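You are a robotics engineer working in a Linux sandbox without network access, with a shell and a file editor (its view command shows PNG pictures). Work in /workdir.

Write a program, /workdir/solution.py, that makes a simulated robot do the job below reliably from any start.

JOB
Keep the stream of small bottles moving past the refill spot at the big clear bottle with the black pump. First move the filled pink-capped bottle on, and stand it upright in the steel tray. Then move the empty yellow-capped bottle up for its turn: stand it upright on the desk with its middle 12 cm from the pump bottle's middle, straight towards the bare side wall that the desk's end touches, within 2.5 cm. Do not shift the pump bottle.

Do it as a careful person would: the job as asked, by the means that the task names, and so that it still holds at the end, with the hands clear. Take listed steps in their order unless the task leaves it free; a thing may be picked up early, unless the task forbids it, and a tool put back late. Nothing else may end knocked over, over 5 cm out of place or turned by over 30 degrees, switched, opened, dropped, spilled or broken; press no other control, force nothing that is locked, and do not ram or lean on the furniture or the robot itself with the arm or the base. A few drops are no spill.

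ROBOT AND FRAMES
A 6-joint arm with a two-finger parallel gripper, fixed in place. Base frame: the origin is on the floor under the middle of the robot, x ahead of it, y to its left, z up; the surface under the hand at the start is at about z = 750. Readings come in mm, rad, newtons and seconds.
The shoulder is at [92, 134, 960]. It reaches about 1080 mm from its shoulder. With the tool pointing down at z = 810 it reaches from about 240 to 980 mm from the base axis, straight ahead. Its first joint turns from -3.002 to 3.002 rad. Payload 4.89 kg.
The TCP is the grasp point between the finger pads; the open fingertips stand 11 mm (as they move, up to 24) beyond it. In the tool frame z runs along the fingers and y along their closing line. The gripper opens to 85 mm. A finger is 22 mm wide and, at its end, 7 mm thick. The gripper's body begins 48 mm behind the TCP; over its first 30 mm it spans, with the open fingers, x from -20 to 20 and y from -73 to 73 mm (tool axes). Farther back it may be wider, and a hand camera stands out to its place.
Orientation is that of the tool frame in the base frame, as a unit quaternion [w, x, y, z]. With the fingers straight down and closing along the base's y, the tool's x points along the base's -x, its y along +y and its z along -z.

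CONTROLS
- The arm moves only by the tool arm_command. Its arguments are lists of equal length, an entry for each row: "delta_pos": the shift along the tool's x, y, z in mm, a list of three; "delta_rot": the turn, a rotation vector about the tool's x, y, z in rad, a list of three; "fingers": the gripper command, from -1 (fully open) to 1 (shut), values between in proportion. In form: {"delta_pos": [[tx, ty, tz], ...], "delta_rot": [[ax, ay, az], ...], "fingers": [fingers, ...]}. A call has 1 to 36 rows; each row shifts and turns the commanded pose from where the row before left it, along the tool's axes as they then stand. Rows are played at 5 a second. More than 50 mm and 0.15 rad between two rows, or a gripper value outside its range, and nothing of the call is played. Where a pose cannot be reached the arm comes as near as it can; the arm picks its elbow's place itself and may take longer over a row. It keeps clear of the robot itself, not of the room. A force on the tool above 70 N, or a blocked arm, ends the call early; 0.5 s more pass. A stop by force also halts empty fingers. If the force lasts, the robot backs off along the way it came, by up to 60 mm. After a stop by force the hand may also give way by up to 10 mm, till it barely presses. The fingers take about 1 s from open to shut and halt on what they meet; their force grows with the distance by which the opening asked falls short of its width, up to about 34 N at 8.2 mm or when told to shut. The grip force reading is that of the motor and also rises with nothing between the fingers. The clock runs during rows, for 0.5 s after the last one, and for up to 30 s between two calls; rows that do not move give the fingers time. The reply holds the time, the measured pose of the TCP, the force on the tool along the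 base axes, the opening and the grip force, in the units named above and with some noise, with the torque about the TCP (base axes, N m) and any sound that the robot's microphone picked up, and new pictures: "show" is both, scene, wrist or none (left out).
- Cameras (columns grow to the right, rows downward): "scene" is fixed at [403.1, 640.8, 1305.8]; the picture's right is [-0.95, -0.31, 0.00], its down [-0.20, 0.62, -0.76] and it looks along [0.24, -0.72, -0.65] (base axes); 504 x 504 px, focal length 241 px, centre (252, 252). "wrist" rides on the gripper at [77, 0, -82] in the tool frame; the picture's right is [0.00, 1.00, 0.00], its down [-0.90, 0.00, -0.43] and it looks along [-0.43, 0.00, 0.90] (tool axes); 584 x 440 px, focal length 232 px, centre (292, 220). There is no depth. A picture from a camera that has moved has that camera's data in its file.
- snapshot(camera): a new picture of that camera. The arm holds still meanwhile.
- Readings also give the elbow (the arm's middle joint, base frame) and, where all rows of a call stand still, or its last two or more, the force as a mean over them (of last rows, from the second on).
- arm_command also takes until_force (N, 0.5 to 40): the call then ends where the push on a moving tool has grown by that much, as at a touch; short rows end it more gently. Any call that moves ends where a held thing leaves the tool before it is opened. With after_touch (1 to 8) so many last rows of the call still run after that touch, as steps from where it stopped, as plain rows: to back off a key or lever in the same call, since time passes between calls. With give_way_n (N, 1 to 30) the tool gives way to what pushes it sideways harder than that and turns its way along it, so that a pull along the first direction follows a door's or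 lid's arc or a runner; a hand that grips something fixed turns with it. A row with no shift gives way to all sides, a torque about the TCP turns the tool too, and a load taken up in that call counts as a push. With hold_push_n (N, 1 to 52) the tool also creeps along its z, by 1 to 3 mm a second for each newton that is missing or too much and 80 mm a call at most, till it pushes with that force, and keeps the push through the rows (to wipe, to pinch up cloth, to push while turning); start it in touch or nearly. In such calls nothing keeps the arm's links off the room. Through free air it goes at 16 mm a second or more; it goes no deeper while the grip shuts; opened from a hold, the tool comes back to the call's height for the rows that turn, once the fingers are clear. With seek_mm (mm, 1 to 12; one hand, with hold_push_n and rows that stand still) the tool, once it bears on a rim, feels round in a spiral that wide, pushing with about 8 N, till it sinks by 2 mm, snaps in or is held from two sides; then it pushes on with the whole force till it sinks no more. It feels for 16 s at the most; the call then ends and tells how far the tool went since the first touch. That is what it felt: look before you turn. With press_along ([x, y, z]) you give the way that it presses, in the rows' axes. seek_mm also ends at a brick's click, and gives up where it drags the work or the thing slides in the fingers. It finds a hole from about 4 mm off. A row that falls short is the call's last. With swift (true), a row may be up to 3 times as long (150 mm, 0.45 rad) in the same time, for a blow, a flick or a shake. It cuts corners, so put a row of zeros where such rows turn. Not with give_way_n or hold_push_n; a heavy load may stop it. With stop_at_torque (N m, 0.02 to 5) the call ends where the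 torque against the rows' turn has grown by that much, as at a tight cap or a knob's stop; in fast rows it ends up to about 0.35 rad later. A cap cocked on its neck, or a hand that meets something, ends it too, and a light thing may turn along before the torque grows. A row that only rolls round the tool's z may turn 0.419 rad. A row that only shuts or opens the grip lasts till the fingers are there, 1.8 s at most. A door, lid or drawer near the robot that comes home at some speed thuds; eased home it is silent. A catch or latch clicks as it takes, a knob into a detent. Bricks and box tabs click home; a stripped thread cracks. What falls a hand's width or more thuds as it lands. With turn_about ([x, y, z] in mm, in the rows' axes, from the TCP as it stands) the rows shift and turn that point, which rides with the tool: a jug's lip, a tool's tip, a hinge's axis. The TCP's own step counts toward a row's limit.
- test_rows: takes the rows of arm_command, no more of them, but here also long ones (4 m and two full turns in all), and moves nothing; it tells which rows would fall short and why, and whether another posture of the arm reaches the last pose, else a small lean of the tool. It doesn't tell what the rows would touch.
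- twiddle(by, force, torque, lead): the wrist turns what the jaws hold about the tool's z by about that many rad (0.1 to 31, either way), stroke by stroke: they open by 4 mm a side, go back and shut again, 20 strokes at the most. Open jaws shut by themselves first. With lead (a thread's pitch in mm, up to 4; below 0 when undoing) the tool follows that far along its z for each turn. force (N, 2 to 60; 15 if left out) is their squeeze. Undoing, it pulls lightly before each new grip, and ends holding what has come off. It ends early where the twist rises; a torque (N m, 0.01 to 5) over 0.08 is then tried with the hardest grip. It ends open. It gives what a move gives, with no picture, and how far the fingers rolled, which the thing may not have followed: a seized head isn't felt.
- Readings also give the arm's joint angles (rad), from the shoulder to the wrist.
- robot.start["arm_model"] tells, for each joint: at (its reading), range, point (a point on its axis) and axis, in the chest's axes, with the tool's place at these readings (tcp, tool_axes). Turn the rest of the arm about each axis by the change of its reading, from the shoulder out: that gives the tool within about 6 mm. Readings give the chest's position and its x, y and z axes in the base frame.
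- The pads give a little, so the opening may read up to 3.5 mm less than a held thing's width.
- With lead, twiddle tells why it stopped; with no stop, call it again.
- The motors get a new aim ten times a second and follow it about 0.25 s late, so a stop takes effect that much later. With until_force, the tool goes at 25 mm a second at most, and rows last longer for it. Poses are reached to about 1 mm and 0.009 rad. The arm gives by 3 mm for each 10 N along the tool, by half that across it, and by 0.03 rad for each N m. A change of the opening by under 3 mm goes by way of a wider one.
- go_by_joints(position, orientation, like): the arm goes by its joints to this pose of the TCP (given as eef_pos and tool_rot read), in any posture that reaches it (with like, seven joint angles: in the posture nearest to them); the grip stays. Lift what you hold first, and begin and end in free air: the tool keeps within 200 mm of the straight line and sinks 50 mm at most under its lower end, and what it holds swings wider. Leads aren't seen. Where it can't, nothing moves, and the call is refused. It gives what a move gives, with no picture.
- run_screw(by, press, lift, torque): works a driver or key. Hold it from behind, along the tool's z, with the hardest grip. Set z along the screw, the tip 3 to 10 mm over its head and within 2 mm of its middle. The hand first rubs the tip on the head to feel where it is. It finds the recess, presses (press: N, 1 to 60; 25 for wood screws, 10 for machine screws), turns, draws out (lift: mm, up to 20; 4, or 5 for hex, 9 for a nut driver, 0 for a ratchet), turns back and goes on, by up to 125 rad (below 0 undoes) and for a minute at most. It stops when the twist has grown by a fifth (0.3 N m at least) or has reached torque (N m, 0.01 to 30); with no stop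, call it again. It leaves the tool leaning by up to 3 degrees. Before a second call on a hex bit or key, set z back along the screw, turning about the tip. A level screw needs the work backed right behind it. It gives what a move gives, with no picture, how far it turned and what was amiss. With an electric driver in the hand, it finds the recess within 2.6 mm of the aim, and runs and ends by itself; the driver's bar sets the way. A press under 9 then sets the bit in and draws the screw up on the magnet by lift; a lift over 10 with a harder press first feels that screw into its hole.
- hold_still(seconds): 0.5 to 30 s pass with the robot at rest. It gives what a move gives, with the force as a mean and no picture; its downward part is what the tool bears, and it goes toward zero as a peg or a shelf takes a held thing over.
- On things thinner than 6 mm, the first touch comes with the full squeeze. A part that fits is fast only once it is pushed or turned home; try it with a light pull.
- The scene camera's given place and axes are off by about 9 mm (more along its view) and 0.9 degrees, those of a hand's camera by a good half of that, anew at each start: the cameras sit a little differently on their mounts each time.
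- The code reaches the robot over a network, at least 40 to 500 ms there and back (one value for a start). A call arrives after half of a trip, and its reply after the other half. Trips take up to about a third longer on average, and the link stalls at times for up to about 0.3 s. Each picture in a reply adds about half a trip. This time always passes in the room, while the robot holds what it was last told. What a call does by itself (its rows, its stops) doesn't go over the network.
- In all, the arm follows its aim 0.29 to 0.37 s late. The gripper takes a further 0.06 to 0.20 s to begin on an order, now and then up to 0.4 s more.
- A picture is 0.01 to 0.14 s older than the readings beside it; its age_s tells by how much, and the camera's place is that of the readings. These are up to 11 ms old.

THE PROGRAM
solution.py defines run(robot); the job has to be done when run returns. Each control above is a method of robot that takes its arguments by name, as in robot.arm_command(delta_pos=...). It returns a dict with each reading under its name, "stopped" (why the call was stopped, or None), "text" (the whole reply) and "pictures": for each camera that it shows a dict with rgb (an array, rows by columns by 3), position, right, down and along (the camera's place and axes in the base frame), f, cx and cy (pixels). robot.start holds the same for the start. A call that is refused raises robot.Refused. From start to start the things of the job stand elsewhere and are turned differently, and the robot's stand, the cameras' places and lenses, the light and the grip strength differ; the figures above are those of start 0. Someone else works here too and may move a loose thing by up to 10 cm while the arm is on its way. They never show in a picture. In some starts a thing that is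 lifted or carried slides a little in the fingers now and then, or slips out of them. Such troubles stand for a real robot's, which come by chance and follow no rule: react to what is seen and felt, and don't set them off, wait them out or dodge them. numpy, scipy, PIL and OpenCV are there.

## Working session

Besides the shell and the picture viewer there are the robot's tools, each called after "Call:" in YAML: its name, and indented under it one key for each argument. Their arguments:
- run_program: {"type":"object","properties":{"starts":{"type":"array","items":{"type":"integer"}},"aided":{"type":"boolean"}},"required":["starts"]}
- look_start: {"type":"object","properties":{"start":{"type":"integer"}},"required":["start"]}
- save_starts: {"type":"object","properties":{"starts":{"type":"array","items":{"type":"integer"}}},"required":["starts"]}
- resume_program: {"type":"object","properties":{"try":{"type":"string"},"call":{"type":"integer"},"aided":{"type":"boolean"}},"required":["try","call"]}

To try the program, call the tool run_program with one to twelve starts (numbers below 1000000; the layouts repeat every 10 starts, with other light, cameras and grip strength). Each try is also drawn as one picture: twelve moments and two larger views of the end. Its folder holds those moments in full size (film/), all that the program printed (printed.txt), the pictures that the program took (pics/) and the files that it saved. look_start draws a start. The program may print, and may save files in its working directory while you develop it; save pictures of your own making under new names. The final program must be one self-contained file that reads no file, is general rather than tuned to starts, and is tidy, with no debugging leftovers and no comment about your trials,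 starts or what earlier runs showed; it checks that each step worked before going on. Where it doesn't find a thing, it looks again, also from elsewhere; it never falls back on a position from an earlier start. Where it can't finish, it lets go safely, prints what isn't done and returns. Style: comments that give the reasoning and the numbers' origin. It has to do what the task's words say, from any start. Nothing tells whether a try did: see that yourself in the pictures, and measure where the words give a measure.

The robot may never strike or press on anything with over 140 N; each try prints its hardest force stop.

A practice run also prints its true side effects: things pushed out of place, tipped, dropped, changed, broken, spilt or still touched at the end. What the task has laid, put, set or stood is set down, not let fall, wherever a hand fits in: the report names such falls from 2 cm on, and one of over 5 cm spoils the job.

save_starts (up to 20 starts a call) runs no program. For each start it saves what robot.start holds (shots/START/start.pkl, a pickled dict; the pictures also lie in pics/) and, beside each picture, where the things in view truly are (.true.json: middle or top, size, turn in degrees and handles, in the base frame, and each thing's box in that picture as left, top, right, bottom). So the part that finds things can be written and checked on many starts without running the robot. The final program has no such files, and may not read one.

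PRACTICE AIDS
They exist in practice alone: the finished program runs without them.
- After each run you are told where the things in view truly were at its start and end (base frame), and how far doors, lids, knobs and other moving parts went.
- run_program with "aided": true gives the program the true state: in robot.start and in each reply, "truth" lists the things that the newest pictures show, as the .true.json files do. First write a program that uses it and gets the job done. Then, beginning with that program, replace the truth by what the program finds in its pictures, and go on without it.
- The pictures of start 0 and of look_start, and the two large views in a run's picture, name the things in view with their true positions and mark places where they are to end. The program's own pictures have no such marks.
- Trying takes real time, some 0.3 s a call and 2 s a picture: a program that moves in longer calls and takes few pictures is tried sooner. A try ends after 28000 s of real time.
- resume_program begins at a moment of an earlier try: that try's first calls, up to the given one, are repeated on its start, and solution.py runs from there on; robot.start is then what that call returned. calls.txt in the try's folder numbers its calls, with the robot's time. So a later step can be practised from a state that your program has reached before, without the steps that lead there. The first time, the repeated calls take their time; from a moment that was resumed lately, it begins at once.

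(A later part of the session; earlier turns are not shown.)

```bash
    """The heading from foot to cap of a fallen bottle: the one that puts an edge along both its sides."""
    headings = np.arange(-180, 180, 2.0)
    axis = level(headings)[:, None]
    spine = bottle.cap - np.linspace(22, bottle.cap_height - 5, 24)[:, None] * axis  # shoulder to foot

    def fit(view, shift):
        out = unit(np.cross(axis, spine - view.camera()[0]))

        def edge(side):
            inner, outer = (view.sample("white", spine + (shift + side * (bottle.diameter / 2 + d)) * out)
                            for d in (-2.5, 2.5))
            # Clipped, a single highlight cannot pass for a whole side.
            return np.abs(np.nan_to_num(np.clip(inner - outer, -0.4, 0.4)).mean(axis=1))

        return np.sqrt(edge(-1) * edge(1))

    shifts = range(-3, 4)  # the cap's place is good to about 3 mm
    return headings[sum(np.max([fit(view, shift) for shift in shifts], axis=0) for view in views).argmax()]


def upright_contrast(view, layer, feet, side, inside, outside):
    """How well an upright, symmetric pattern fits at each foot point.

    `inside` and `outside` list (distance along `side`, height) spots where the layer is to be high and
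    low. The worse half of each counts, so a part of the pattern alone does not pass.
    """
    def worse_half(spots, sign):
        spots = {(mirror * s, h) for s, h in spots for mirror in (-1, 1)}
        values = np.sort([sign * view.sample(layer, feet + s * side + h * UP) for s, h in spots], axis=0)
        return np.where(np.isnan(values[-1]), np.nan, values[:(len(spots) + 1) // 2].mean(axis=0))

    return worse_half(inside, 1) + worse_half(outside, -1)


def find_pump(views, feet):
    """The pump bottle's foot point and a score, from the black pump on its axis.

    The pump's collar is 29 wide and 190 to 215 over the desk, with a thin stem over it and the head at
    247. The white label below it, from 55 to 130, trebles the score: dark folds in the curtain have none.
    The bottle scores from 0.4 (far and blurred) to 4, anything else under 0.1.
    """
    def contrast(layer, inside, outside):
        return mean_seen([upright_contrast(v, layer, feet, v.across(feet)[0], inside, outside) for v in views], 2)

    pump = contrast("dark", [(9, 196), (9, 210), (0, 203), (0, 220), (0, 231), (5, 247)],
                    [(21, 197), (21, 211), (15, 231), (0, 264), (0, 180)])
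    # Spread out, the label's score does not pull the peak towards the bottle's front.
    label = cv2.dilate(contrast("white", [(4, 80), (4, 110)], [(14, 160), (14, 25)]), np.ones((15, 15), np.uint8))
    return peak(feet, cv2.GaussianBlur(pump * (1 + 2 * np.clip(label / 0.3, 0, 1)), (0, 0), 1))


def label_contrast(view, foot, facing):
    """How well the label's lower end shows on a pump bottle near this foot point: about 1 if it is there.

    The label is 76 wide, begins 55 over the desk, and is 21 before the bottle's axis.
    """
    feet = grid_around(foot + 21 * level(facing), 9, DESK, 3)
    paper, beside = [(29, 65), (15, 65), (0, 65)], [(49, 65), (25, 45), (12, 45)]
    return np.nan_to_num(upright_contrast(view, "white", feet, level(facing + 90), paper, beside)).max()


def find_tray(views, low, high, yaws, step):
    """The tray's middle, its yaw and a score (0 to 1): the rectangle with wood outside and none inside.

    What the steel mirrors changes from view to view, but it is never the wood's colour. Glare on the
    desk isn't either, but that moves with the view and has no four straight sides.
    """
    pad = int(176 / step)  # half the tray's diagonal, and a 16 mm band along its sides
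    points = grid(low - pad * step, high + pad * step, DESK + TRAY_RIM, step)
    maps = np.array([np.clip(view.sample("wood", points) / 0.2, 0, 1) for view in views])
    wood, seen = np.nansum(maps, axis=0), np.isfinite(maps).sum(axis=0).astype(np.float32)
    offsets = grid([-pad * step] * 2, [(pad + 0.5) * step] * 2, 0.0, step)
    inner = np.s_[pad:-pad, pad:-pad]

    def share_of_wood(band):
        kernel = (band / band.sum()).astype(np.float32)
        cover = cv2.filter2D(seen, -1, kernel)[inner]
        return cv2.filter2D(wood, -1, kernel)[inner] / np.where(cover > 0.25, cover, np.nan)

    fits = []
    for yaw in yaws:
        local = offsets @ level(yaw), offsets @ level(yaw + 90)
        sides = []
        for axis in (0, 1):
            straight = np.abs(local[1 - axis]) < TRAY_SIZE[1 - axis] / 2 - 20  # the corners are round
            for sign in (-1, 1):
                beyond = sign * local[axis] - TRAY_SIZE[axis] / 2
                sides.append(share_of_wood(straight & (np.abs(beyond - 8) <= 8))
                             - share_of_wood(straight & (np.abs(beyond + 8) <= 8)))
        # Averaging roots favours four fair sides over one strong edge; two sides alone give 0.25 at most.
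        middle, score = peak(points[inner], np.sqrt(np.maximum(np.nan_to_num(sides), 0)).mean(axis=0) ** 2)
        fits.append((middle, yaw, score))
    return max(fits, key=lambda fit: fit[2])


def find_wall(views):
    """The direction to the side wall, its distance from the base and a score (0 to 1).

    It is the long straight line on the robot's right where the wood ends and the blue-grey wall begins.
    """
    outward, along = np.meshgrid(np.arange(250, 900, 2.0), np.arange(-230, 231, 8.0), indexing="ij")
    middle = np.r_[(REACH_LOW[0] + REACH_HIGH[0]) / 2 + 50, 0, DESK]  # a little back from the desk's edge
    fits = []
    for heading in np.arange(-120, -60, 0.5):
        normal = level(heading)
        points = middle + outward[..., None] * normal + along[..., None] * level(heading + 90)
        wood = np.array([view.sample("wood", points) for view in views])
        drop = mean_seen(np.clip(wood[:, :-4] - wood[:, 4:], -0.2, 0.2) / 0.2).mean(axis=1)
        point, score = peak(points[2:-2, 0], drop)
        fits.append((normal, normal @ point, score))
    return max(fits, key=lambda fit: fit[2])


# ---------------------------------------------------------------- keeping clear

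def arm_balls(poses, opening):
    """Balls that cover hand and arm at each pose: middles, radii, and by how much each pose is out of reach.

    The hand's sizes are those of the robot's description, the links' those of robot.start["arm_model"].
    """
    finger = opening / 2 + 4
    hand = [(0, sign * y, z, r) for sign in (-1, 1)
            for y, z, r in ((finger, 8, 11), (finger + 2, -14, 12), (finger + 10, -36, 14), (54, -62, 20))]
    hand += [(0, 0, -88, 40), (0, 0, -135, 42), (0, 0, -190, 45), (0, 0, -242, 60),
             (*CAMERA_IN_TOOL, 22), (52, 0, -108, 20)]
    hand = np.array(hand, float)
    axes = tool_axes(poses[:, 3], poses[:, 4])
    middles = poses[:, None, :3] + hand[:, :3] @ axes.transpose(0, 2, 1)

    # The last two joints' axes meet 242 behind the TCP and 134 left of the plane that the arm swings in.
    wrist = poses[:, :3] - 242 * axes[:, :, 2]
    x, y, _ = (wrist - ARM_ROOT).T
    swing = np.degrees(np.arctan2(y, x) - np.arcsin(134 / np.maximum(np.hypot(x, y), 134)))
    left = level(swing + 90)
    wrist_link = wrist - 100 * unit(np.cross(axes[:, :, 2], left))
    forearm_end = wrist_link - 127 * left
    # Upper arm and forearm add up to 817; folded closer than 200 the hand gets in the arm's way.
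    # The last joint stops at 175 degrees either way.
    span = np.linalg.norm(forearm_end - ARM_ROOT, axis=1)
    excess = np.max([span - 808, 200 - span, np.abs(poses[:, 3] - swing) - 171], axis=0).clip(0)
    middles = np.concatenate([middles, wrist_link[:, None], forearm_end[:, None]], axis=1)
    return middles, np.r_[hand[:, 3], 55, 62], excess


class Room:
    """What is known to stand about, and what it costs to come near it."""

    MARGIN = 35.0  # well over the error of any place
    BLOCKED = 1e5

    def __init__(self, bottles):
        self.bottles = bottles
        self.wall_normal = self.wall_distance = None
        self.pump = self.label_facing = None
        self.tray = self.tray_yaw = None

    def in_tray(self, points):
        """How far inside the tray's outline points are (negative: outside)."""
        local = (points - self.tray) @ np.column_stack([level(self.tray_yaw), level(self.tray_yaw + 90)])
        return (TRAY_SIZE / 2 - np.abs(local)).min(axis=-1)

    def over(self, place, height):
        """The point at a height over the desk, or over the tray's floor, at a place."""
        return np.r_[place[:2], DESK + (TRAY_FLOOR if self.in_tray(place[:3]) > 0 else 0) + height]

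    def distance_to_things(self, points, ignore=None):
        # Upright cylinders (middle, radius, top). A fallen bottle may point anywhere from its cap.
        posts = [(b.cap, b.diameter / 2, DESK + b.height) if b.standing else (b.cap, b.height, DESK + b.diameter)
                 for b in self.bottles if b.cap is not None and b is not ignore]
        if self.pump is not None:
            posts.append((self.pump, PUMP_RADIUS, DESK + PUMP_HEIGHT))
        distance = np.full(points.shape[:-1], np.inf)
        for middle, radius, top in posts:
            beside = np.linalg.norm(points[..., :2] - middle[:2], axis=-1) - radius
            above = points[..., 2] - top
            distance = np.minimum(distance, np.where(above > 0, np.hypot(beside.clip(0), above), beside))
        if self.wall_normal is not None:
            distance = np.minimum(distance, self.wall_distance - points @ self.wall_normal)
        return distance

    def cost(self, route, opening=FULL_OPENING, ignore=None, held=False):
        """The squared depth by which the arm enters the margin round things; BLOCKED or more if it can't pass.

        `ignore` is the bottle being worked on, and `held` says that it hangs from the hand.
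        """
        poses = steps(route, 25) if len(route) > 1 else np.array(route)
        middles, radii, excess = arm_balls(poses, opening)
        gap = self.distance_to_things(middles, ignore) - radii
        ground = np.full(gap.shape, DESK)
        if self.tray is not None:
            inside = self.in_tray(middles)
            ground += np.where(inside > TRAY_SLOPE + radii, TRAY_FLOOR, np.where(inside > -radii, TRAY_RIM, 0))
        # Heights are known better than places, so half the margin will do over desk and tray.
        gap = np.minimum(gap, 2 * (middles[..., 2] - radii - ground))
        if held:
            foot = poses[:, None, :3] - (ignore.grip_height - ignore.diameter / 2) * UP
            gap = np.hstack([gap, self.distance_to_things(foot, ignore) - ignore.diameter / 2])
        costs = ((self.MARGIN - gap).clip(0) ** 2).sum(axis=1)
        fault = (-gap.min(axis=1)).clip(0) + excess
        costs += np.where(fault > 0, self.BLOCKED * (1 + fault), 0)
        return costs.max() + costs.mean()

    def hidden(self, target, camera):
        """Whether the pump bottle stands between the camera and another thing."""
        if self.pump is None or apart(target, self.pump) < PUMP_RADIUS:
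            return False
        return any(apart(p, self.pump) < PUMP_RADIUS + 15 and p[2] < DESK + PUMP_HEIGHT
                   for p in np.linspace(target, camera, 12))


def best(options):
    """The cheapest of (cost, plan) pairs."""
    return min(options, key=lambda option: option[0])


def cheapest(options, what):
    """The plan of the cheapest pair, provided that it can be carried out."""
    cost, plan = best(options)
    if cost >= Room.BLOCKED:
        raise Retry(f"no clear way to {what}")
    return plan


# ---------------------------------------------------------------- moving

class Arm:
    def __init__(self, robot, mount):
        self.robot, self.mount = robot, mount
        self.reply = robot.start
        self.heading = 0.0  # as last commanded: the reading cannot tell +190 from -170
        self.fingers = -1.0

    @property
    def axes(self):
        w, x, y, z = self.reply["tool_rot"]
        return Rotation.from_quat([x, y, z, w]).as_matrix()

    @property
    def pose(self):
        axes = self.axes
        heading = self.heading + (bearing(axes[:, 1]) - 90 - self.heading + 180) % 360 - 180
        tilt = np.degrees(np.arctan2(axes[:, 2] @ level(heading), -axes[2, 2]))
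        return pose_at(self.reply["eef_pos"], heading, tilt)

    @property
    def width(self):
        return self.reply["width"]

    def move(self, route, stride=40, **options):
        """Follows the route at `stride` mm a row. Returns False if the robot stopped or fell short."""
        poses = steps([self.pose] + list(route), stride)
        for first in range(0, len(poses), 35):  # a call takes 36 rows; the last one lets the arm settle
            part = poses[first:first + 35]
            place, axes = self.pose[:3], self.axes
            shifts, turns = [], []
            for pose in part:
                new_axes = tool_axes(*pose[3:])
                shifts.append((axes.T @ (pose[:3] - place)).tolist())
                turns.append(Rotation.from_matrix(axes.T @ new_axes).as_rotvec().tolist())
                place, axes = pose[:3], new_axes
            self.reply = self.robot.arm_command(
                delta_pos=shifts + [[0, 0, 0]], delta_rot=turns + [[0, 0, 0]],
                fingers=[self.fingers] * (len(part) + 1), **options)
            # Wherever the hand stopped, it is within half a turn of the heading half way.
            self.heading = part[len(part) // 2, 3]
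            self.heading = self.pose[3]
            if self.reply["stopped"] or np.linalg.norm(self.pose[:3] - place) > 15:
                return False
        return True

    def open_to(self, opening):
        self.fingers = float(1 - 2 * min(opening, FULL_OPENING) / FULL_OPENING)
        self.reply = self.robot.arm_command(delta_pos=[[0, 0, 0]], delta_rot=[[0, 0, 0]], fingers=[self.fingers])

    def look(self):
        return View(self.robot.snapshot(camera="wrist")["pictures"]["wrist"], self.width, self.mount)


# ---------------------------------------------------------------- the job

class Job:
    # Camera poses for overviews: high over the desk's front, where all that is within reach, up to the
    # pump's head, lies clear of the fingers. The second set looks from nearer, the third at the near corners.
    OVERVIEWS = np.array([
        [(400, 300, 1220, -20, 44), (370, 0, 1220, 0, 42), (400, -220, 1220, -10, 40)],
        [(540, -220, 1180, 15, 44), (520, 60, 1170, -15, 46), (540, 330, 1180, -5, 44)],
        [(470, 200, 1180, 20, 15), (450, -150, 1180, -35, 15), (620, -100, 1250, -10, 25)],
    ], float)

    def __init__(self, robot):
        # Either bottle may slide down in the fingers by 20 or so, and the pink one has to clear the rim too.
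        self.pink = Bottle("pink", diameter=28, height=90, cap_height=76, lift=38)
        self.yellow = Bottle("yellow", diameter=35, height=103, cap_height=89, lift=25)
        self.room = Room([self.pink, self.yellow])
        self.calibration = Calibration()
        self.arm = Arm(robot, self.calibration.mount)
        self.surveyed = False
        self.held = None
        self.undone = {self.pink.name, self.yellow.name}

    # ------------------------------------------------------------ getting about and looking

    def travel(self, goal):
        """Takes the empty hand to a pose: straight, or round or over what is in the way."""
        start = self.arm.pose
        routes = [[goal]]
        for z in (max(start[2], goal[2]), DESK + 200, DESK + PUMP_HEIGHT + 80):  # level, over caps, over all
            high = [shifted(pose, up=max(z - pose[2], 0)) for pose in (start, goal)]
            drawn_in = (high[0] + high[1]) / 2 * [0.8, 0.8, 1, 1, 1]
            routes += [high + [goal], [drawn_in, goal], [shifted(start, back=80), high[1], goal]]
        # A detour has to buy clearance. If the hand starts too near a thing, this takes the best way out.
        _, route = best((self.room.cost([start] + r) + 40 * len(steps([start] + r, 40)), r) for r in routes)
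        if not self.arm.move(route):
            raise Retry("the arm was stopped on its way")

    def look_from(self, pose):
        self.travel(pose)
        return self.arm.look()

    def look_twice(self, target, stands, spread):
        """Two views of a point, from headings `spread` apart and with room for the arm.

        `stands` lists (distance, slant of the line of sight from the vertical), the best first. The camera
        looks 25 further out than the fingers; tilting them 18 less than that line keeps the point off them.
        """
        def options(turn):
            heading = bearing(target) + turn
            for rank, (distance, slant) in enumerate(stands):
                place = target - distance * tool_axes(heading, slant)[:, 2]
                pose = camera_pose(pose_at(place, heading, slant - 18))
                drawback = 100 * rank + 2000 * self.room.hidden(target, place) + 0.05 * turn ** 2
                yield self.room.cost([pose]) + drawback, pose

        at = {turn: best(options(turn)) for turn in range(-100, 101, 10)}
        poses = cheapest([(at[t][0] + at[t + spread][0], [at[t][1], at[t + spread][1]])
                          for t in at if t + spread in at], "look closely")
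        poses.sort(key=lambda pose: np.linalg.norm(pose - self.arm.pose))
        return [self.look_from(pose) for pose in poses]

    def fix_cap(self, bottle, views, points):
        """Places the cap from the views. Returns how many of them agree on that place."""
        sightings = [(view, find_cap(view, bottle.colour, points)) for view in reversed(views)]  # newest first
        sightings = [(view, pixel) for view, pixel in sightings if pixel is not None]
        for count in range(len(sightings), 1, -1):
            for some in combinations(sightings, count):
                point, miss = triangulate(some)
                # 12 mm is what the mount's error can make; more means that it was moved between the views.
                if miss < 12 and DESK - 10 < point[2] < DESK + bottle.cap_height + 22:
                    bottle.cap = point
                    if bottle.standing:
                        bottle.cap = self.calibration.add(some, point, DESK + bottle.cap_height)
                    return count
        if not sightings:
            return 0
        # The newest view alone still tells where to look next.
        view, pixel = sightings[0]
        place, direction = view.ray(pixel)
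        bottle.cap = place + direction * (DESK + bottle.cap_height - place[2]) / direction[2]
        return 1

    def survey(self, *wanted, first=0):
        """Finds the wanted bottles, the tray, the pump bottle and the wall afresh, from ever other places.

        Each least score is about half of what the thing gives in a poor, blurred picture.
        """
        room = self.room
        missing = {"side wall", "pump bottle", "tray"} | {bottle.name for bottle in wanted}
        views = []
        for overview in np.roll(self.OVERVIEWS, -first, axis=0):
            new = [self.look_from(camera_pose(pose)) for pose in overview]
            views += new
            for bottle in room.bottles:
                if self.fix_cap(bottle, new, grid(REACH_LOW, REACH_HIGH, DESK + bottle.cap_height, 5)):
                    missing.discard(bottle.name)
            normal, distance, score = find_wall(views)
            if score > 0.3:
                room.wall_normal, room.wall_distance = normal, distance
                missing.discard("side wall")
            pump, score = find_pump(new, grid(REACH_LOW, REACH_HIGH, DESK, 4))
            if score > 0.2:
                room.pump = pump
                missing.discard("pump bottle")
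            tray, yaw, score = find_tray(views, REACH_LOW, REACH_HIGH, range(-90, 90, 6), 8)
            if score > 0.2:
                room.tray, room.tray_yaw = tray, yaw
                missing.discard("tray")
            if not missing:
                self.surveyed = True
                return
        raise GiveUp("could not find the " + " or the ".join(sorted(missing)))

    def locate(self, bottle):
        """Measures the bottle's place from close by, but not so close as to shade it. Returns the views."""
        for attempt in range(6):
            if bottle.cap is None or attempt in (2, 4):
                self.survey(bottle, first=attempt // 2)
            stands = [(230, 25), (260, 36), (340, 30), (380, 40)][2 * (attempt % 2):]  # every other time wider
            views = self.look_twice(bottle.cap, stands, spread=80)
            # The search covers a move by someone else (100) and the roll after a fall.
            if self.fix_cap(bottle, views, grid_around(bottle.cap, 200, DESK + 65, 2.5)) > 1:
                return views
        raise GiveUp(f"could not make out where the {bottle.name} is")

    def update_tray(self, views):
        """Fits the tray again, as far off as someone may have moved it. Returns False if it does not show."""
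        room = self.room
        yaws = room.tray_yaw + np.arange(-30, 31, 3)
        tray, yaw, score = find_tray(views, room.tray - 130, room.tray + 130, yaws, 4)
        if score > 0.15:
            room.tray, room.tray_yaw = tray, yaw
        return score > 0.15

    def measure_tray(self):
        """Returns the pink bottle's spot: the tray's middle."""
        for attempt in range(3):
            if attempt:
                self.survey(first=attempt - 1)
            if self.update_tray(self.look_twice(self.room.tray, [(400, 35), (450, 45)], spread=40)):
                return self.room.tray
        raise GiveUp("lost sight of the tray")

    def measure_pump(self):
        """Returns the yellow bottle's spot, between pump bottle and wall."""
        room = self.room
        for attempt in range(3):
            if attempt:
                self.survey(first=attempt - 1)
            # Seen nearly level, the black pump stands against the curtain or wall, not the dark wood.
            views = self.look_twice(room.pump + 225 * UP, [(300, 68), (360, 64)], spread=50)
            pump, score = find_pump(views, grid_around(room.pump, 150, DESK, 2))
            if score > 0.6:
                room.pump = pump
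                # The label is all that the camera can see of this bottle while the hand carries another.
                score, facing = max((sum(label_contrast(view, pump, facing) for view in views), facing)
                                    for facing in range(110, 251, 4))
                room.label_facing = facing if score > 0.5 else None
                return pump + GOAL_DISTANCE * room.wall_normal
        raise GiveUp("lost sight of the pump bottle")

    # ------------------------------------------------------------ choosing grips

    def grips(self, bottle, point, heading, turns, tilt, turn_cost):
        """(cost, pose) of the hand at a point, way in included, for several turns from a heading."""
        for turn in turns:
            pose = pose_at(point, heading + turn, tilt)
            yield self.room.cost([before(pose), pose], bottle.opening, bottle) + turn_cost * turn ** 2, pose

    def upright_grip(self, bottle, place, tilt):
        """The best (cost, pose) for a bottle standing at a place: facing away from the robot if there is room."""
        point = self.room.over(place, bottle.grip_height)
        return best(self.grips(bottle, point, bearing(point), range(-80, 81, 5), tilt, turn_cost=0.1))

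    def fallen_grip(self, bottle, point, headings, tilt):
        """The best (cost, pose) across a fallen bottle. Up to 9 degrees askew, the pads turn it into line."""
        return best(grip for heading in headings for whole_turn in (-360, 0, 360)
                    for grip in self.grips(bottle, point, heading + whole_turn, (-9, 0, 9), tilt, turn_cost=5))

    def take_standing(self, bottle, spot, check):
        """Picks the bottle up. Returns the pose at which to put it on the spot.

        Both poses share a tilt, so the bottle stays upright. About 40 degrees gives the reach that the far
        part of the desk needs, and keeps the hand's body back from wall and pump bottle.
        """
        options = []
        for tilt in (40, 33, 48):
            (pick_cost, pick), (put_cost, put) = (self.upright_grip(bottle, p, tilt) for p in (bottle.cap, spot))
            options.append((pick_cost + put_cost + 100 * abs(tilt - 40), (pick, put)))
        pick, put = cheapest(options, "move it")
        self.pick_up(bottle, pick, check)
        self.carry(bottle, [shifted(pick, up=bottle.lift)])
        return put

    def take_fallen(self, bottle, views, spot, check):
        """Picks a fallen bottle up and turns it upright. Returns the pose at which to put it on the spot.

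        Gripped from the cap's side at a tilt of -42, a quarter turn stands it up at a tilt of 48, the most
        at which the camera stays well off the desk.
        """
        room = self.room
        to_cap = find_body(views, bottle)
        point = room.over(bottle.cap - (bottle.cap_height - bottle.grip_height) * level(to_cap), FALLEN_GRIP_HEIGHT)
        cost, pick = self.fallen_grip(bottle, point, [to_cap], -42)
        if cost >= Room.BLOCKED:
            self.lay_anew(bottle, point, to_cap, spot, check)
            raise Retry("had to be turned before it can be stood up")

        # The hand rises as the foot swings down. Half way it points straight down, and then reaches less
        # far, so it may come nearer meanwhile.
        lifted = shifted(pick, up=30)
        high = room.over(point, bottle.grip_height + bottle.lift)
        ends = [(turn, pose_at(high * [nearer, nearer, 1], bearing(point) + turn, 48))
                for nearer in (1, min(1, 800 / np.hypot(*point[:2]))) for turn in range(-80, 81, 20)]
        upright = cheapest([(room.cost([lifted, end], bottle.diameter, bottle, held=True) + 0.1 * turn ** 2, end)
                            for turn, end in ends], "stand it up")
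        put = cheapest([self.upright_grip(bottle, spot, 48)], "move it")
        self.pick_up(bottle, pick, check)
        self.carry(bottle, [lifted, upright])
        # The bottle's axis, which lay under the TCP, now stands that far ahead of it.
        return shifted(put, short=FALLEN_GRIP_HEIGHT - bottle.diameter / 2)

    def lay_anew(self, bottle, point, to_cap, spot, check):
        """Turns a fallen bottle from above, where it lies or on its spot, so that its cap's side is free."""
        room = self.room
        # Across the tray's rim, or right beside it, the fingertips have to stop just over it.
        for z in (point[2], DESK + TRAY_RIM + FALLEN_GRIP_HEIGHT - 3):
            grip = self.fallen_grip(bottle, np.r_[point[:2], z], [to_cap, to_cap + 180], 0)
            if grip[0] < Room.BLOCKED:
                break
        pick = cheapest([grip], "reach it where it lies")

        options = []
        for place in (point, room.over(spot, FALLEN_GRIP_HEIGHT)):
            for heading in bearing(place) + np.arange(-180, 181, 20):
                route = [shifted(pick, up=30), pose_at([*place[:2], pick[2] + 30], heading, 0)]
                later, _ = self.fallen_grip(bottle, place, [to_cap + heading - pick[3]], -42)
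                options.append((later + room.cost(route, ignore=bottle) + apart(place, point), route))
        route = cheapest(options, "turn it")
        self.pick_up(bottle, pick, check)
        self.carry(bottle, route)
        self.set_down(bottle, FALLEN_GRIP_HEIGHT)

    # ------------------------------------------------------------ handling

    def cap_stayed(self, bottle):
        """A last look before gripping. The hand shades the cap's side, so it is fainter and seems higher."""
        view = self.arm.look()
        pixel = find_cap(view, bottle.colour, grid_around(bottle.cap, 40, bottle.cap[2], 2), least=6)
        if pixel is None:
            return False
        mm_per_pixel = np.linalg.norm(bottle.cap - view.camera()[0]) / view.f
        sideways, upward = np.abs(pixel - view.project(bottle.cap)) * mm_per_pixel
        return sideways < 5 and upward < 10

    def holds(self, bottle):
        return -4.5 < self.arm.width - bottle.diameter < 2.5  # the pads give by up to 3.5

    def pick_up(self, bottle, pose, check):
        arm = self.arm
        self.travel(before(pose))
        if check and not self.cap_stayed(bottle):
            raise Retry("it is not where it was")
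        arm.open_to(bottle.opening)
        if not arm.move([shifted(pose, back=45), pose], stride=20):
            self.let_go(bottle)
            raise Retry("the hand met something on its way in")
        arm.open_to(0)
        if not self.holds(bottle):
            self.let_go(bottle)
            raise Retry("the fingers did not close on its body")
        self.held = bottle

    def carry(self, bottle, route):
        """Moves the held bottle, gently. If it slips, leaves it on the desk there to be picked up anew."""
        arm = self.arm
        if arm.move(route, stride=20) and self.holds(bottle):
            return
        if arm.width > 10:  # still held, if only by its neck or cap
            self.set_down(bottle)
            raise Retry("it slid in the fingers, or was stopped on its way")
        # Rise over its height before opening: it may be standing right beside the fingers.
        self.held, bottle.cap = None, self.room.over(arm.pose, bottle.cap_height)
        arm.move([shifted(arm.pose, up=90)], stride=20)
        raise Retry("it slipped out of the fingers")

    def carry_to(self, bottle, goal):
        """Carries the bottle level to a pose, round what is in the way, or as a last resort over it."""
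        start = self.arm.pose
        routes = [(0, [goal]), (Room.BLOCKED / 5, [shifted(start, up=100), shifted(goal, up=100), goal])]
        # Detours keep as far from the desk's front edge as the ends do, so a slip never ends on the floor.
        inward = np.cross(UP, self.room.wall_normal)
        sideways = level(bearing(goal - start) + 90)
        for offset in (-200, -130, -70, 70, 130, 200):
            middle = (start + goal) / 2 + np.r_[offset * sideways, 0, 0]
            if middle[:3] @ inward > min(start[:3] @ inward, goal[:3] @ inward):
                routes.append((3 * abs(offset), [middle, goal]))
        cost, route = best((extra + self.room.cost([start] + r, bottle.diameter, bottle, held=True), r)
                           for extra, r in routes)
        if cost >= Room.BLOCKED:
            self.set_down(bottle)
            raise Retry("no clear way to carry it")
        self.carry(bottle, route)

    def set_down(self, bottle, grip_height=None):
        """Lowers the bottle until it bears on what is under it, wherever it has slid to, and lets go."""
        arm = self.arm
        expected = self.room.over(arm.pose, grip_height or bottle.grip_height)[2]
        for _ in range(4):
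            start = arm.pose
            # 3 N is clear of the reading's noise, and too little to push the bottle through the pads.
            arm.move([shifted(start, up=expected - 12 - start[2])], stride=4, until_force=3)
            # A touch well over the expected height counts only if a second try gets no lower.
            if arm.pose[2] < expected + 4 or start[2] - arm.pose[2] < 2:
                break
        bottle.cap = self.room.over(arm.pose, bottle.cap_height)
        self.let_go(bottle)

    def let_go(self, bottle):
        # Opened only part of the way and drawn back along the fingers, the hand stays slim.
        arm = self.arm
        arm.open_to(max(bottle.diameter + 22, arm.width))
        self.held = None
        arm.move([shifted(arm.pose, back=90)], stride=20)

    # ------------------------------------------------------------ the two steps

    def pink_is_placed(self, _spot):
        return self.room.in_tray(self.pink.cap) > TRAY_SLOPE + self.pink.diameter  # well on the flat floor

    def yellow_is_placed(self, spot):
        return apart(self.yellow.cap, spot) < 12  # half of what is allowed

    def bring_pink(self, put):
        """Stops where the whole tray is in view, to check that it is still there, and follows it if not."""
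        over = shifted(put, up=self.pink.lift - TRAY_FLOOR)
        self.carry_to(self.pink, shifted(over, short=110))
        self.update_tray([self.arm.look()])
        if self.room.in_tray(over[:3]) < 60:  # the fingers need that much room from the rim
            over[:2] = self.room.tray[:2]
        self.carry_to(self.pink, over)

    def bring_yellow(self, put):
        """Stops short of the spot to check that the pump bottle has not been moved into the way."""
        room = self.room
        over = shifted(put, up=self.yellow.lift)
        along_wall = bearing(room.wall_normal) + 90
        # Turned 10 degrees to the wall, the camera sees the label beside the fingers.
        self.carry_to(self.yellow, pose_at(over[:3] - 120 * level(along_wall), along_wall - 10, over[4]))
        if room.label_facing is not None and label_contrast(self.arm.look(), room.pump, room.label_facing) < 0.2:
            self.set_down(self.yellow)
            raise Retry("the pump bottle is not where it was")
        self.carry_to(self.yellow, over)

    def place(self, bottle, measure_spot, is_placed, bring):
        """Works on a bottle until it is seen standing at its spot."""
        last_seen = None
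        for tries_left in range(TRIES, -1, -1):
            try:
                self.arm.open_to(FULL_OPENING)
                if not self.surveyed:
                    self.survey(bottle)
                spot = measure_spot()
                views = self.locate(bottle)
                if bottle.standing and is_placed(spot):
                    self.undone.discard(bottle.name)
                    return
                self.undone.add(bottle.name)
                if not tries_left:
                    break
                # Seen at the same place twice running, it needs no last look, which shade may have spoilt.
                check = last_seen is None or apart(last_seen, bottle.cap) > 4
                last_seen = bottle.cap
                bring(self.take_standing(bottle, spot, check) if bottle.standing
                      else self.take_fallen(bottle, views, spot, check))
                self.set_down(bottle)
            except Retry as reason:
                print(f"{bottle.name}: {reason}")
        raise GiveUp(f"the {bottle.name} is not seen in place after {TRIES} tries")

    def place_both(self):
        self.place(self.pink, self.measure_tray, self.pink_is_placed, self.bring_pink)
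        self.place(self.yellow, self.measure_pump, self.yellow_is_placed, self.bring_yellow)

    def all_stayed(self):
        """A last overview, which also takes the hand well clear. Its places are good to about 12 mm."""
        def places():
            return np.array([self.pink.cap, self.yellow.cap, self.room.tray, self.room.pump])

        earlier = places()
        self.survey(self.pink, self.yellow)
        return np.linalg.norm(places() - earlier, axis=1).max() < 18

    def leave(self):
        """Puts down what is held, and takes the hand clear of everything."""
        if self.held:
            self.set_down(self.held)
        self.travel(camera_pose(self.OVERVIEWS[0, 1]))


def run(robot):
    job = Job(robot)
    try:
        job.place_both()
        if not job.all_stayed():
            job.place_both()
            job.leave()
        print("Both bottles stand in their places.")
    except (GiveUp, Retry, robot.Refused) as reason:
        print(f"Stopped: {reason}.")
        print("Not done:", ", ".join(f"placing the {name}" for name in sorted(job.undone)) or "the last check")
        try:
            job.leave()
        except (Retry, robot.Refused) as reason:
            print(f"The hand could not be taken clear: {reason}.")
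E
cat > dev_spy.py <<'E'


# ---- practice only: log what the steps found
def _spy(owner, name, show):
    f = getattr(owner, name) if owner else globals()[name]
    def g(*a, **k):
        r = f(*a, **k); print(name, show(r, *a)); return r
    setattr(owner, name, g) if owner else globals().__setitem__(name, g)
_spy(None, 'find_pump', lambda r, *a: (r[0], round(float(r[1]), 2)))
_spy(None, 'find_tray', lambda r, *a: (r[0], int(r[1]), round(float(r[2]), 2)))
_spy(None, 'find_wall', lambda r, *a: (round(float(bearing(r[0])), 1), round(float(r[2]), 2)))
_spy(None, 'find_body', lambda r, *a: r)
_spy(Job, 'fix_cap', lambda r, s, b, *a: (b.colour, r, b.cap))
_spy(Job, 'cap_stayed', lambda r, *a: r)
_spy(Job, 'all_stayed', lambda r, *a: r)
_spy(Job, 'pick_up', lambda r, s, b, p, c: (p, s.arm.width))
E
python - <<'E'
d=open('dev_drop_rim.py').read()
d=d.replace("Job.work = lambda self:","Job.all_stayed = lambda self: True\nJob.place_both = lambda self:")
open('dev_drop_rim.py','w').write(d)
E
cat core.py dev_drop_rim.py dev_spy.py dev_wrap.py > solution.py; python -c "import solution"; awk 'length>120' core.py; python -m pyflakes core.py 2>&1 | head
```

```text
python3.13: No module named pyflakes
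```

Call:
run_program:
  starts: [51,54,63,66]
  aided: true

```text
start 51: the program ran to its end; ended at 249 s after 123 calls; force stops 0; side effects: none; picture: runs/011_start51/film.png
truly, at the start (base frame, mm): pink-capped travel bottle middle [728.0, 70.0, 790.0], turned -90.0 degrees; steel tray top [828.0, 300.0, 753.0], turned -2.0 degrees; tall yellow-capped travel bottle middle [697.0, -203.0, 797.0], turned 21.0 degrees; desk top top [960.0, -20.0, 750.0], turned -90.0 degrees; lens solution bottle middle [886.0, -96.0, 856.0], turned -83.0 degrees; yellow flip lid middle [697.0, -203.0, 850.0], turned to -0.0 degrees (shut 0.0, open 150.0); bottle cap middle [697.0, -203.0, 837.0], turned 21.0 degrees; bottle cap middle [728.0, 70.0, 824.0], turned -90.0 degrees; pump head middle [886.0, -94.0, 998.0], slid to -0.0 (shut 0.0, open 13.0)
truly, at the end (base frame, mm): pink-capped travel bottle middle [827.0, 301.0, 794.0], turned 105.0 degrees; steel tray top [828.0, 300.0, 753.0], turned -2.0 degrees; tall yellow-capped travel bottle middle [697.0, -203.0, 797.0], turned 21.0 degrees; desk top top [960.0, -20.0, 750.0], turned -90.0 degrees; lens solution bottle middle [886.0, -96.0, 856.0], turned -83.0 degrees; pink flip lid middle [827.0, 301.0, 841.0], turned to -0.0 degrees (shut 0.0, open 150.0); bottle cap middle [827.0, 301.0, 828.0], turned 105.0 degrees; steel tray middle [828.0, 300.0, 759.0], turned 0.0 degrees; funnel middle [950.0, 529.0, 781.0], turned -50.0 degrees; pump head middle [886.0, -94.0, 998.0], slid to -0.0 (shut 0.0, open 13.0); screw pump middle [886.0, -96.0, 865.0], turned -83.0 degrees
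truly, parts that move: yellow flip lid turns from 0 (shut) to 150 (open) degrees: -0 at the start, -0 to -0 on the way, -0 at the end; pump head slides from 0 (shut) to 13 (open) mm: -0 at the start, -0 to -0 on the way, -0 at the end; pink flip lid turns from 0 (shut) to 150 (open) degrees: -0 at the start, -0 to -0 on the way, -0 at the end; top desk drawer slides from 0 (shut) to 390 (open) mm: 0 at the start, 0 to 0 on the way, 0 at the end
DEV lost pink [725.7 204.2 826.7  -1.7  60.2]
pink-capped bottle: it slipped out of the fingers
pink-capped bottle: the fingers did not close on its body
pink-capped bottle: the fingers did not close on its body
pink-capped bottle: the fingers did not close on its body
pink-capped bottle: it slipped out of the fingers

start 54: the program ran to its end; ended at 150 s after 82 calls; force stops 0; side effects: none; picture: runs/011_start54/film.png
truly, at the start (base frame, mm): pink-capped travel bottle middle [700.0, -93.0, 790.0], turned -90.0 degrees; steel tray top [800.0, 137.0, 753.0], turned -2.0 degrees; tall yellow-capped travel bottle middle [584.0, -384.0, 797.0], turned -13.0 degrees; desk top top [860.0, -20.0, 750.0], turned -90.0 degrees; lens solution bottle middle [858.0, -259.0, 856.0], turned -83.0 degrees; pink flip lid middle [700.0, -93.0, 837.0], turned to -0.0 degrees (shut 0.0, open 150.0); bottle cap middle [700.0, -93.0, 824.0], turned -90.0 degrees; steel tray middle [800.0, 137.0, 759.0], turned 0.0 degrees
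truly, at the end (base frame, mm): pink-capped travel bottle middle [801.0, 132.0, 794.0], turned -12.0 degrees; steel tray top [799.0, 137.0, 753.0], turned -2.0 degrees; tall yellow-capped travel bottle middle [584.0, -384.0, 797.0], turned -13.0 degrees; desk top top [860.0, -20.0, 750.0], turned -90.0 degrees; lens solution bottle middle [858.0, -259.0, 856.0], turned -83.0 degrees; pink flip lid middle [801.0, 131.0, 841.0], turned to -0.0 degrees (shut 0.0, open 150.0); bottle cap middle [801.0, 132.0, 828.0], turned -12.0 degrees; steel tray middle [799.0, 137.0, 759.0], turned 0.0 degrees; pump head middle [858.0, -257.0, 998.0], slid to -0.0 (shut 0.0, open 13.0); screw pump middle [858.0, -259.0, 865.0], turned -83.0 degrees
truly, parts that move: pink flip lid turns from 0 (shut) to 150 (open) degrees: -0 at the start, -0 to -0 on the way, -0 at the end; yellow flip lid turns from 0 (shut) to 150 (open) degrees: -0 at the start, -0 to -0 on the way, -0 at the end; pump head slides from 0 (shut) to 13 (open) mm: -0 at the start, -0 to -0 on the way, -0 at the end
DEV lost pink [697.6  61.2 827.4  38.6  40.1]
pink-capped bottle: it slipped out of the fingers
pink-capped bottle: had to be turned before it can be stood up

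start 63: the program ran to its end; ended at 93 s after 58 calls; force stops 0; side effects: none; picture: runs/011_start63/film.png
truly, at the start (base frame, mm): pink-capped travel bottle middle [782.0, 120.0, 790.0], turned -90.0 degrees; steel tray top [882.0, 350.0, 753.0], turned -2.0 degrees; tall yellow-capped travel bottle middle [653.0, -80.0, 797.0], turned 124.0 degrees; desk top top [910.0, 30.0, 750.0], turned -90.0 degrees; lens solution bottle middle [940.0, -46.0, 856.0], turned -83.0 degrees; yellow flip lid middle [653.0, -80.0, 850.0], turned to -0.0 degrees (shut 0.0, open 150.0); bottle cap middle [653.0, -80.0, 837.0], turned 124.0 degrees; pink flip lid middle [782.0, 120.0, 837.0], turned to -0.0 degrees (shut 0.0, open 150.0); bottle cap middle [782.0, 120.0, 824.0], turned -90.0 degrees
truly, at the end (base frame, mm): pink-capped travel bottle middle [883.0, 348.0, 794.0], turned -108.0 degrees; steel tray top [882.0, 350.0, 753.0], turned -2.0 degrees; tall yellow-capped travel bottle middle [653.0, -80.0, 797.0], turned 124.0 degrees; desk top top [910.0, 30.0, 750.0], turned -90.0 degrees; lens solution bottle middle [940.0, -46.0, 856.0], turned -83.0 degrees; pink flip lid middle [883.0, 348.0, 841.0], turned to -0.0 degrees (shut 0.0, open 150.0); bottle cap middle [883.0, 348.0, 828.0], turned -108.0 degrees; steel tray middle [882.0, 350.0, 759.0], turned 0.0 degrees; funnel middle [900.0, 579.0, 781.0], turned -50.0 degrees; screw pump middle [940.0, -46.0, 865.0], turned -83.0 degrees
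truly, parts that move: yellow flip lid turns from 0 (shut) to 150 (open) degrees: -0 at the start, -0 to -0 on the way, -0 at the end; pink flip lid turns from 0 (shut) to 150 (open) degrees: -0 at the start, -0 to -0 on the way, -0 at the end; pump head slides from 0 (shut) to 13 (open) mm: -0 at the start, -0 to -0 on the way, -0 at the end; top desk drawer slides from 0 (shut) to 390 (open) mm: 0 at the start, 0 to 0 on the way, 0 at the end
DEV lost pink [780.2 249.2 826.6  -5.4  39.9]
pink-capped bottle: it slipped out of the fingers

start 66: the program ran to its end; ended at 164 s after 76 calls; force stops 0; side effects: none; picture: runs/011_start66/film.png
truly, at the start (base frame, mm): pink-capped travel bottle middle [750.0, 87.0, 790.0], turned -90.0 degrees; steel tray top [850.0, 317.0, 753.0], turned -2.0 degrees; tall yellow-capped travel bottle middle [699.0, -253.0, 797.0], turned 162.0 degrees; desk top top [910.0, -70.0, 750.0], turned -90.0 degrees; lens solution bottle middle [908.0, -79.0, 856.0], turned -83.0 degrees; pink flip lid middle [750.0, 87.0, 837.0], turned to -0.0 degrees (shut 0.0, open 150.0); bottle cap middle [750.0, 87.0, 824.0], turned -90.0 degrees
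truly, at the end (base frame, mm): pink-capped travel bottle middle [848.0, 309.0, 794.0], turned 151.0 degrees; steel tray top [849.0, 311.0, 753.0], turned 0.0 degrees; tall yellow-capped travel bottle middle [699.0, -253.0, 797.0], turned 162.0 degrees; desk top top [910.0, -70.0, 750.0], turned -90.0 degrees; lens solution bottle middle [908.0, -79.0, 856.0], turned -83.0 degrees; pink flip lid middle [848.0, 309.0, 841.0], turned to -0.0 degrees (shut 0.0, open 150.0); bottle cap middle [848.0, 309.0, 828.0], turned 151.0 degrees; steel tray middle [849.0, 311.0, 759.0], turned 2.0 degrees; funnel middle [900.0, 479.0, 781.0], turned -50.0 degrees; pump head middle [908.0, -77.0, 998.0], slid to -0.0 (shut 0.0, open 13.0); screw pump middle [908.0, -79.0, 865.0], turned -83.0 degrees
truly, parts that move: pink flip lid turns from 0 (shut) to 150 (open) degrees: -0 at the start, -0 to -0 on the way, -0 at the end; yellow flip lid turns from 0 (shut) to 150 (open) degrees: -0 at the start, -0 to -0 on the way, -0 at the end; pump head slides from 0 (shut) to 13 (open) mm: -0 at the start, -0 to -0 on the way, -0 at the end; middle desk drawer slides from 0 (shut) to 390 (open) mm: 0 at the start, 0 to 0 on the way, 0 at the end
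DEV lost pink [744.6 241.8 826.   10.7  60. ]
pink-capped bottle: it slipped out of the fingers
pink-capped bottle: had to be turned before it can be stood up
```

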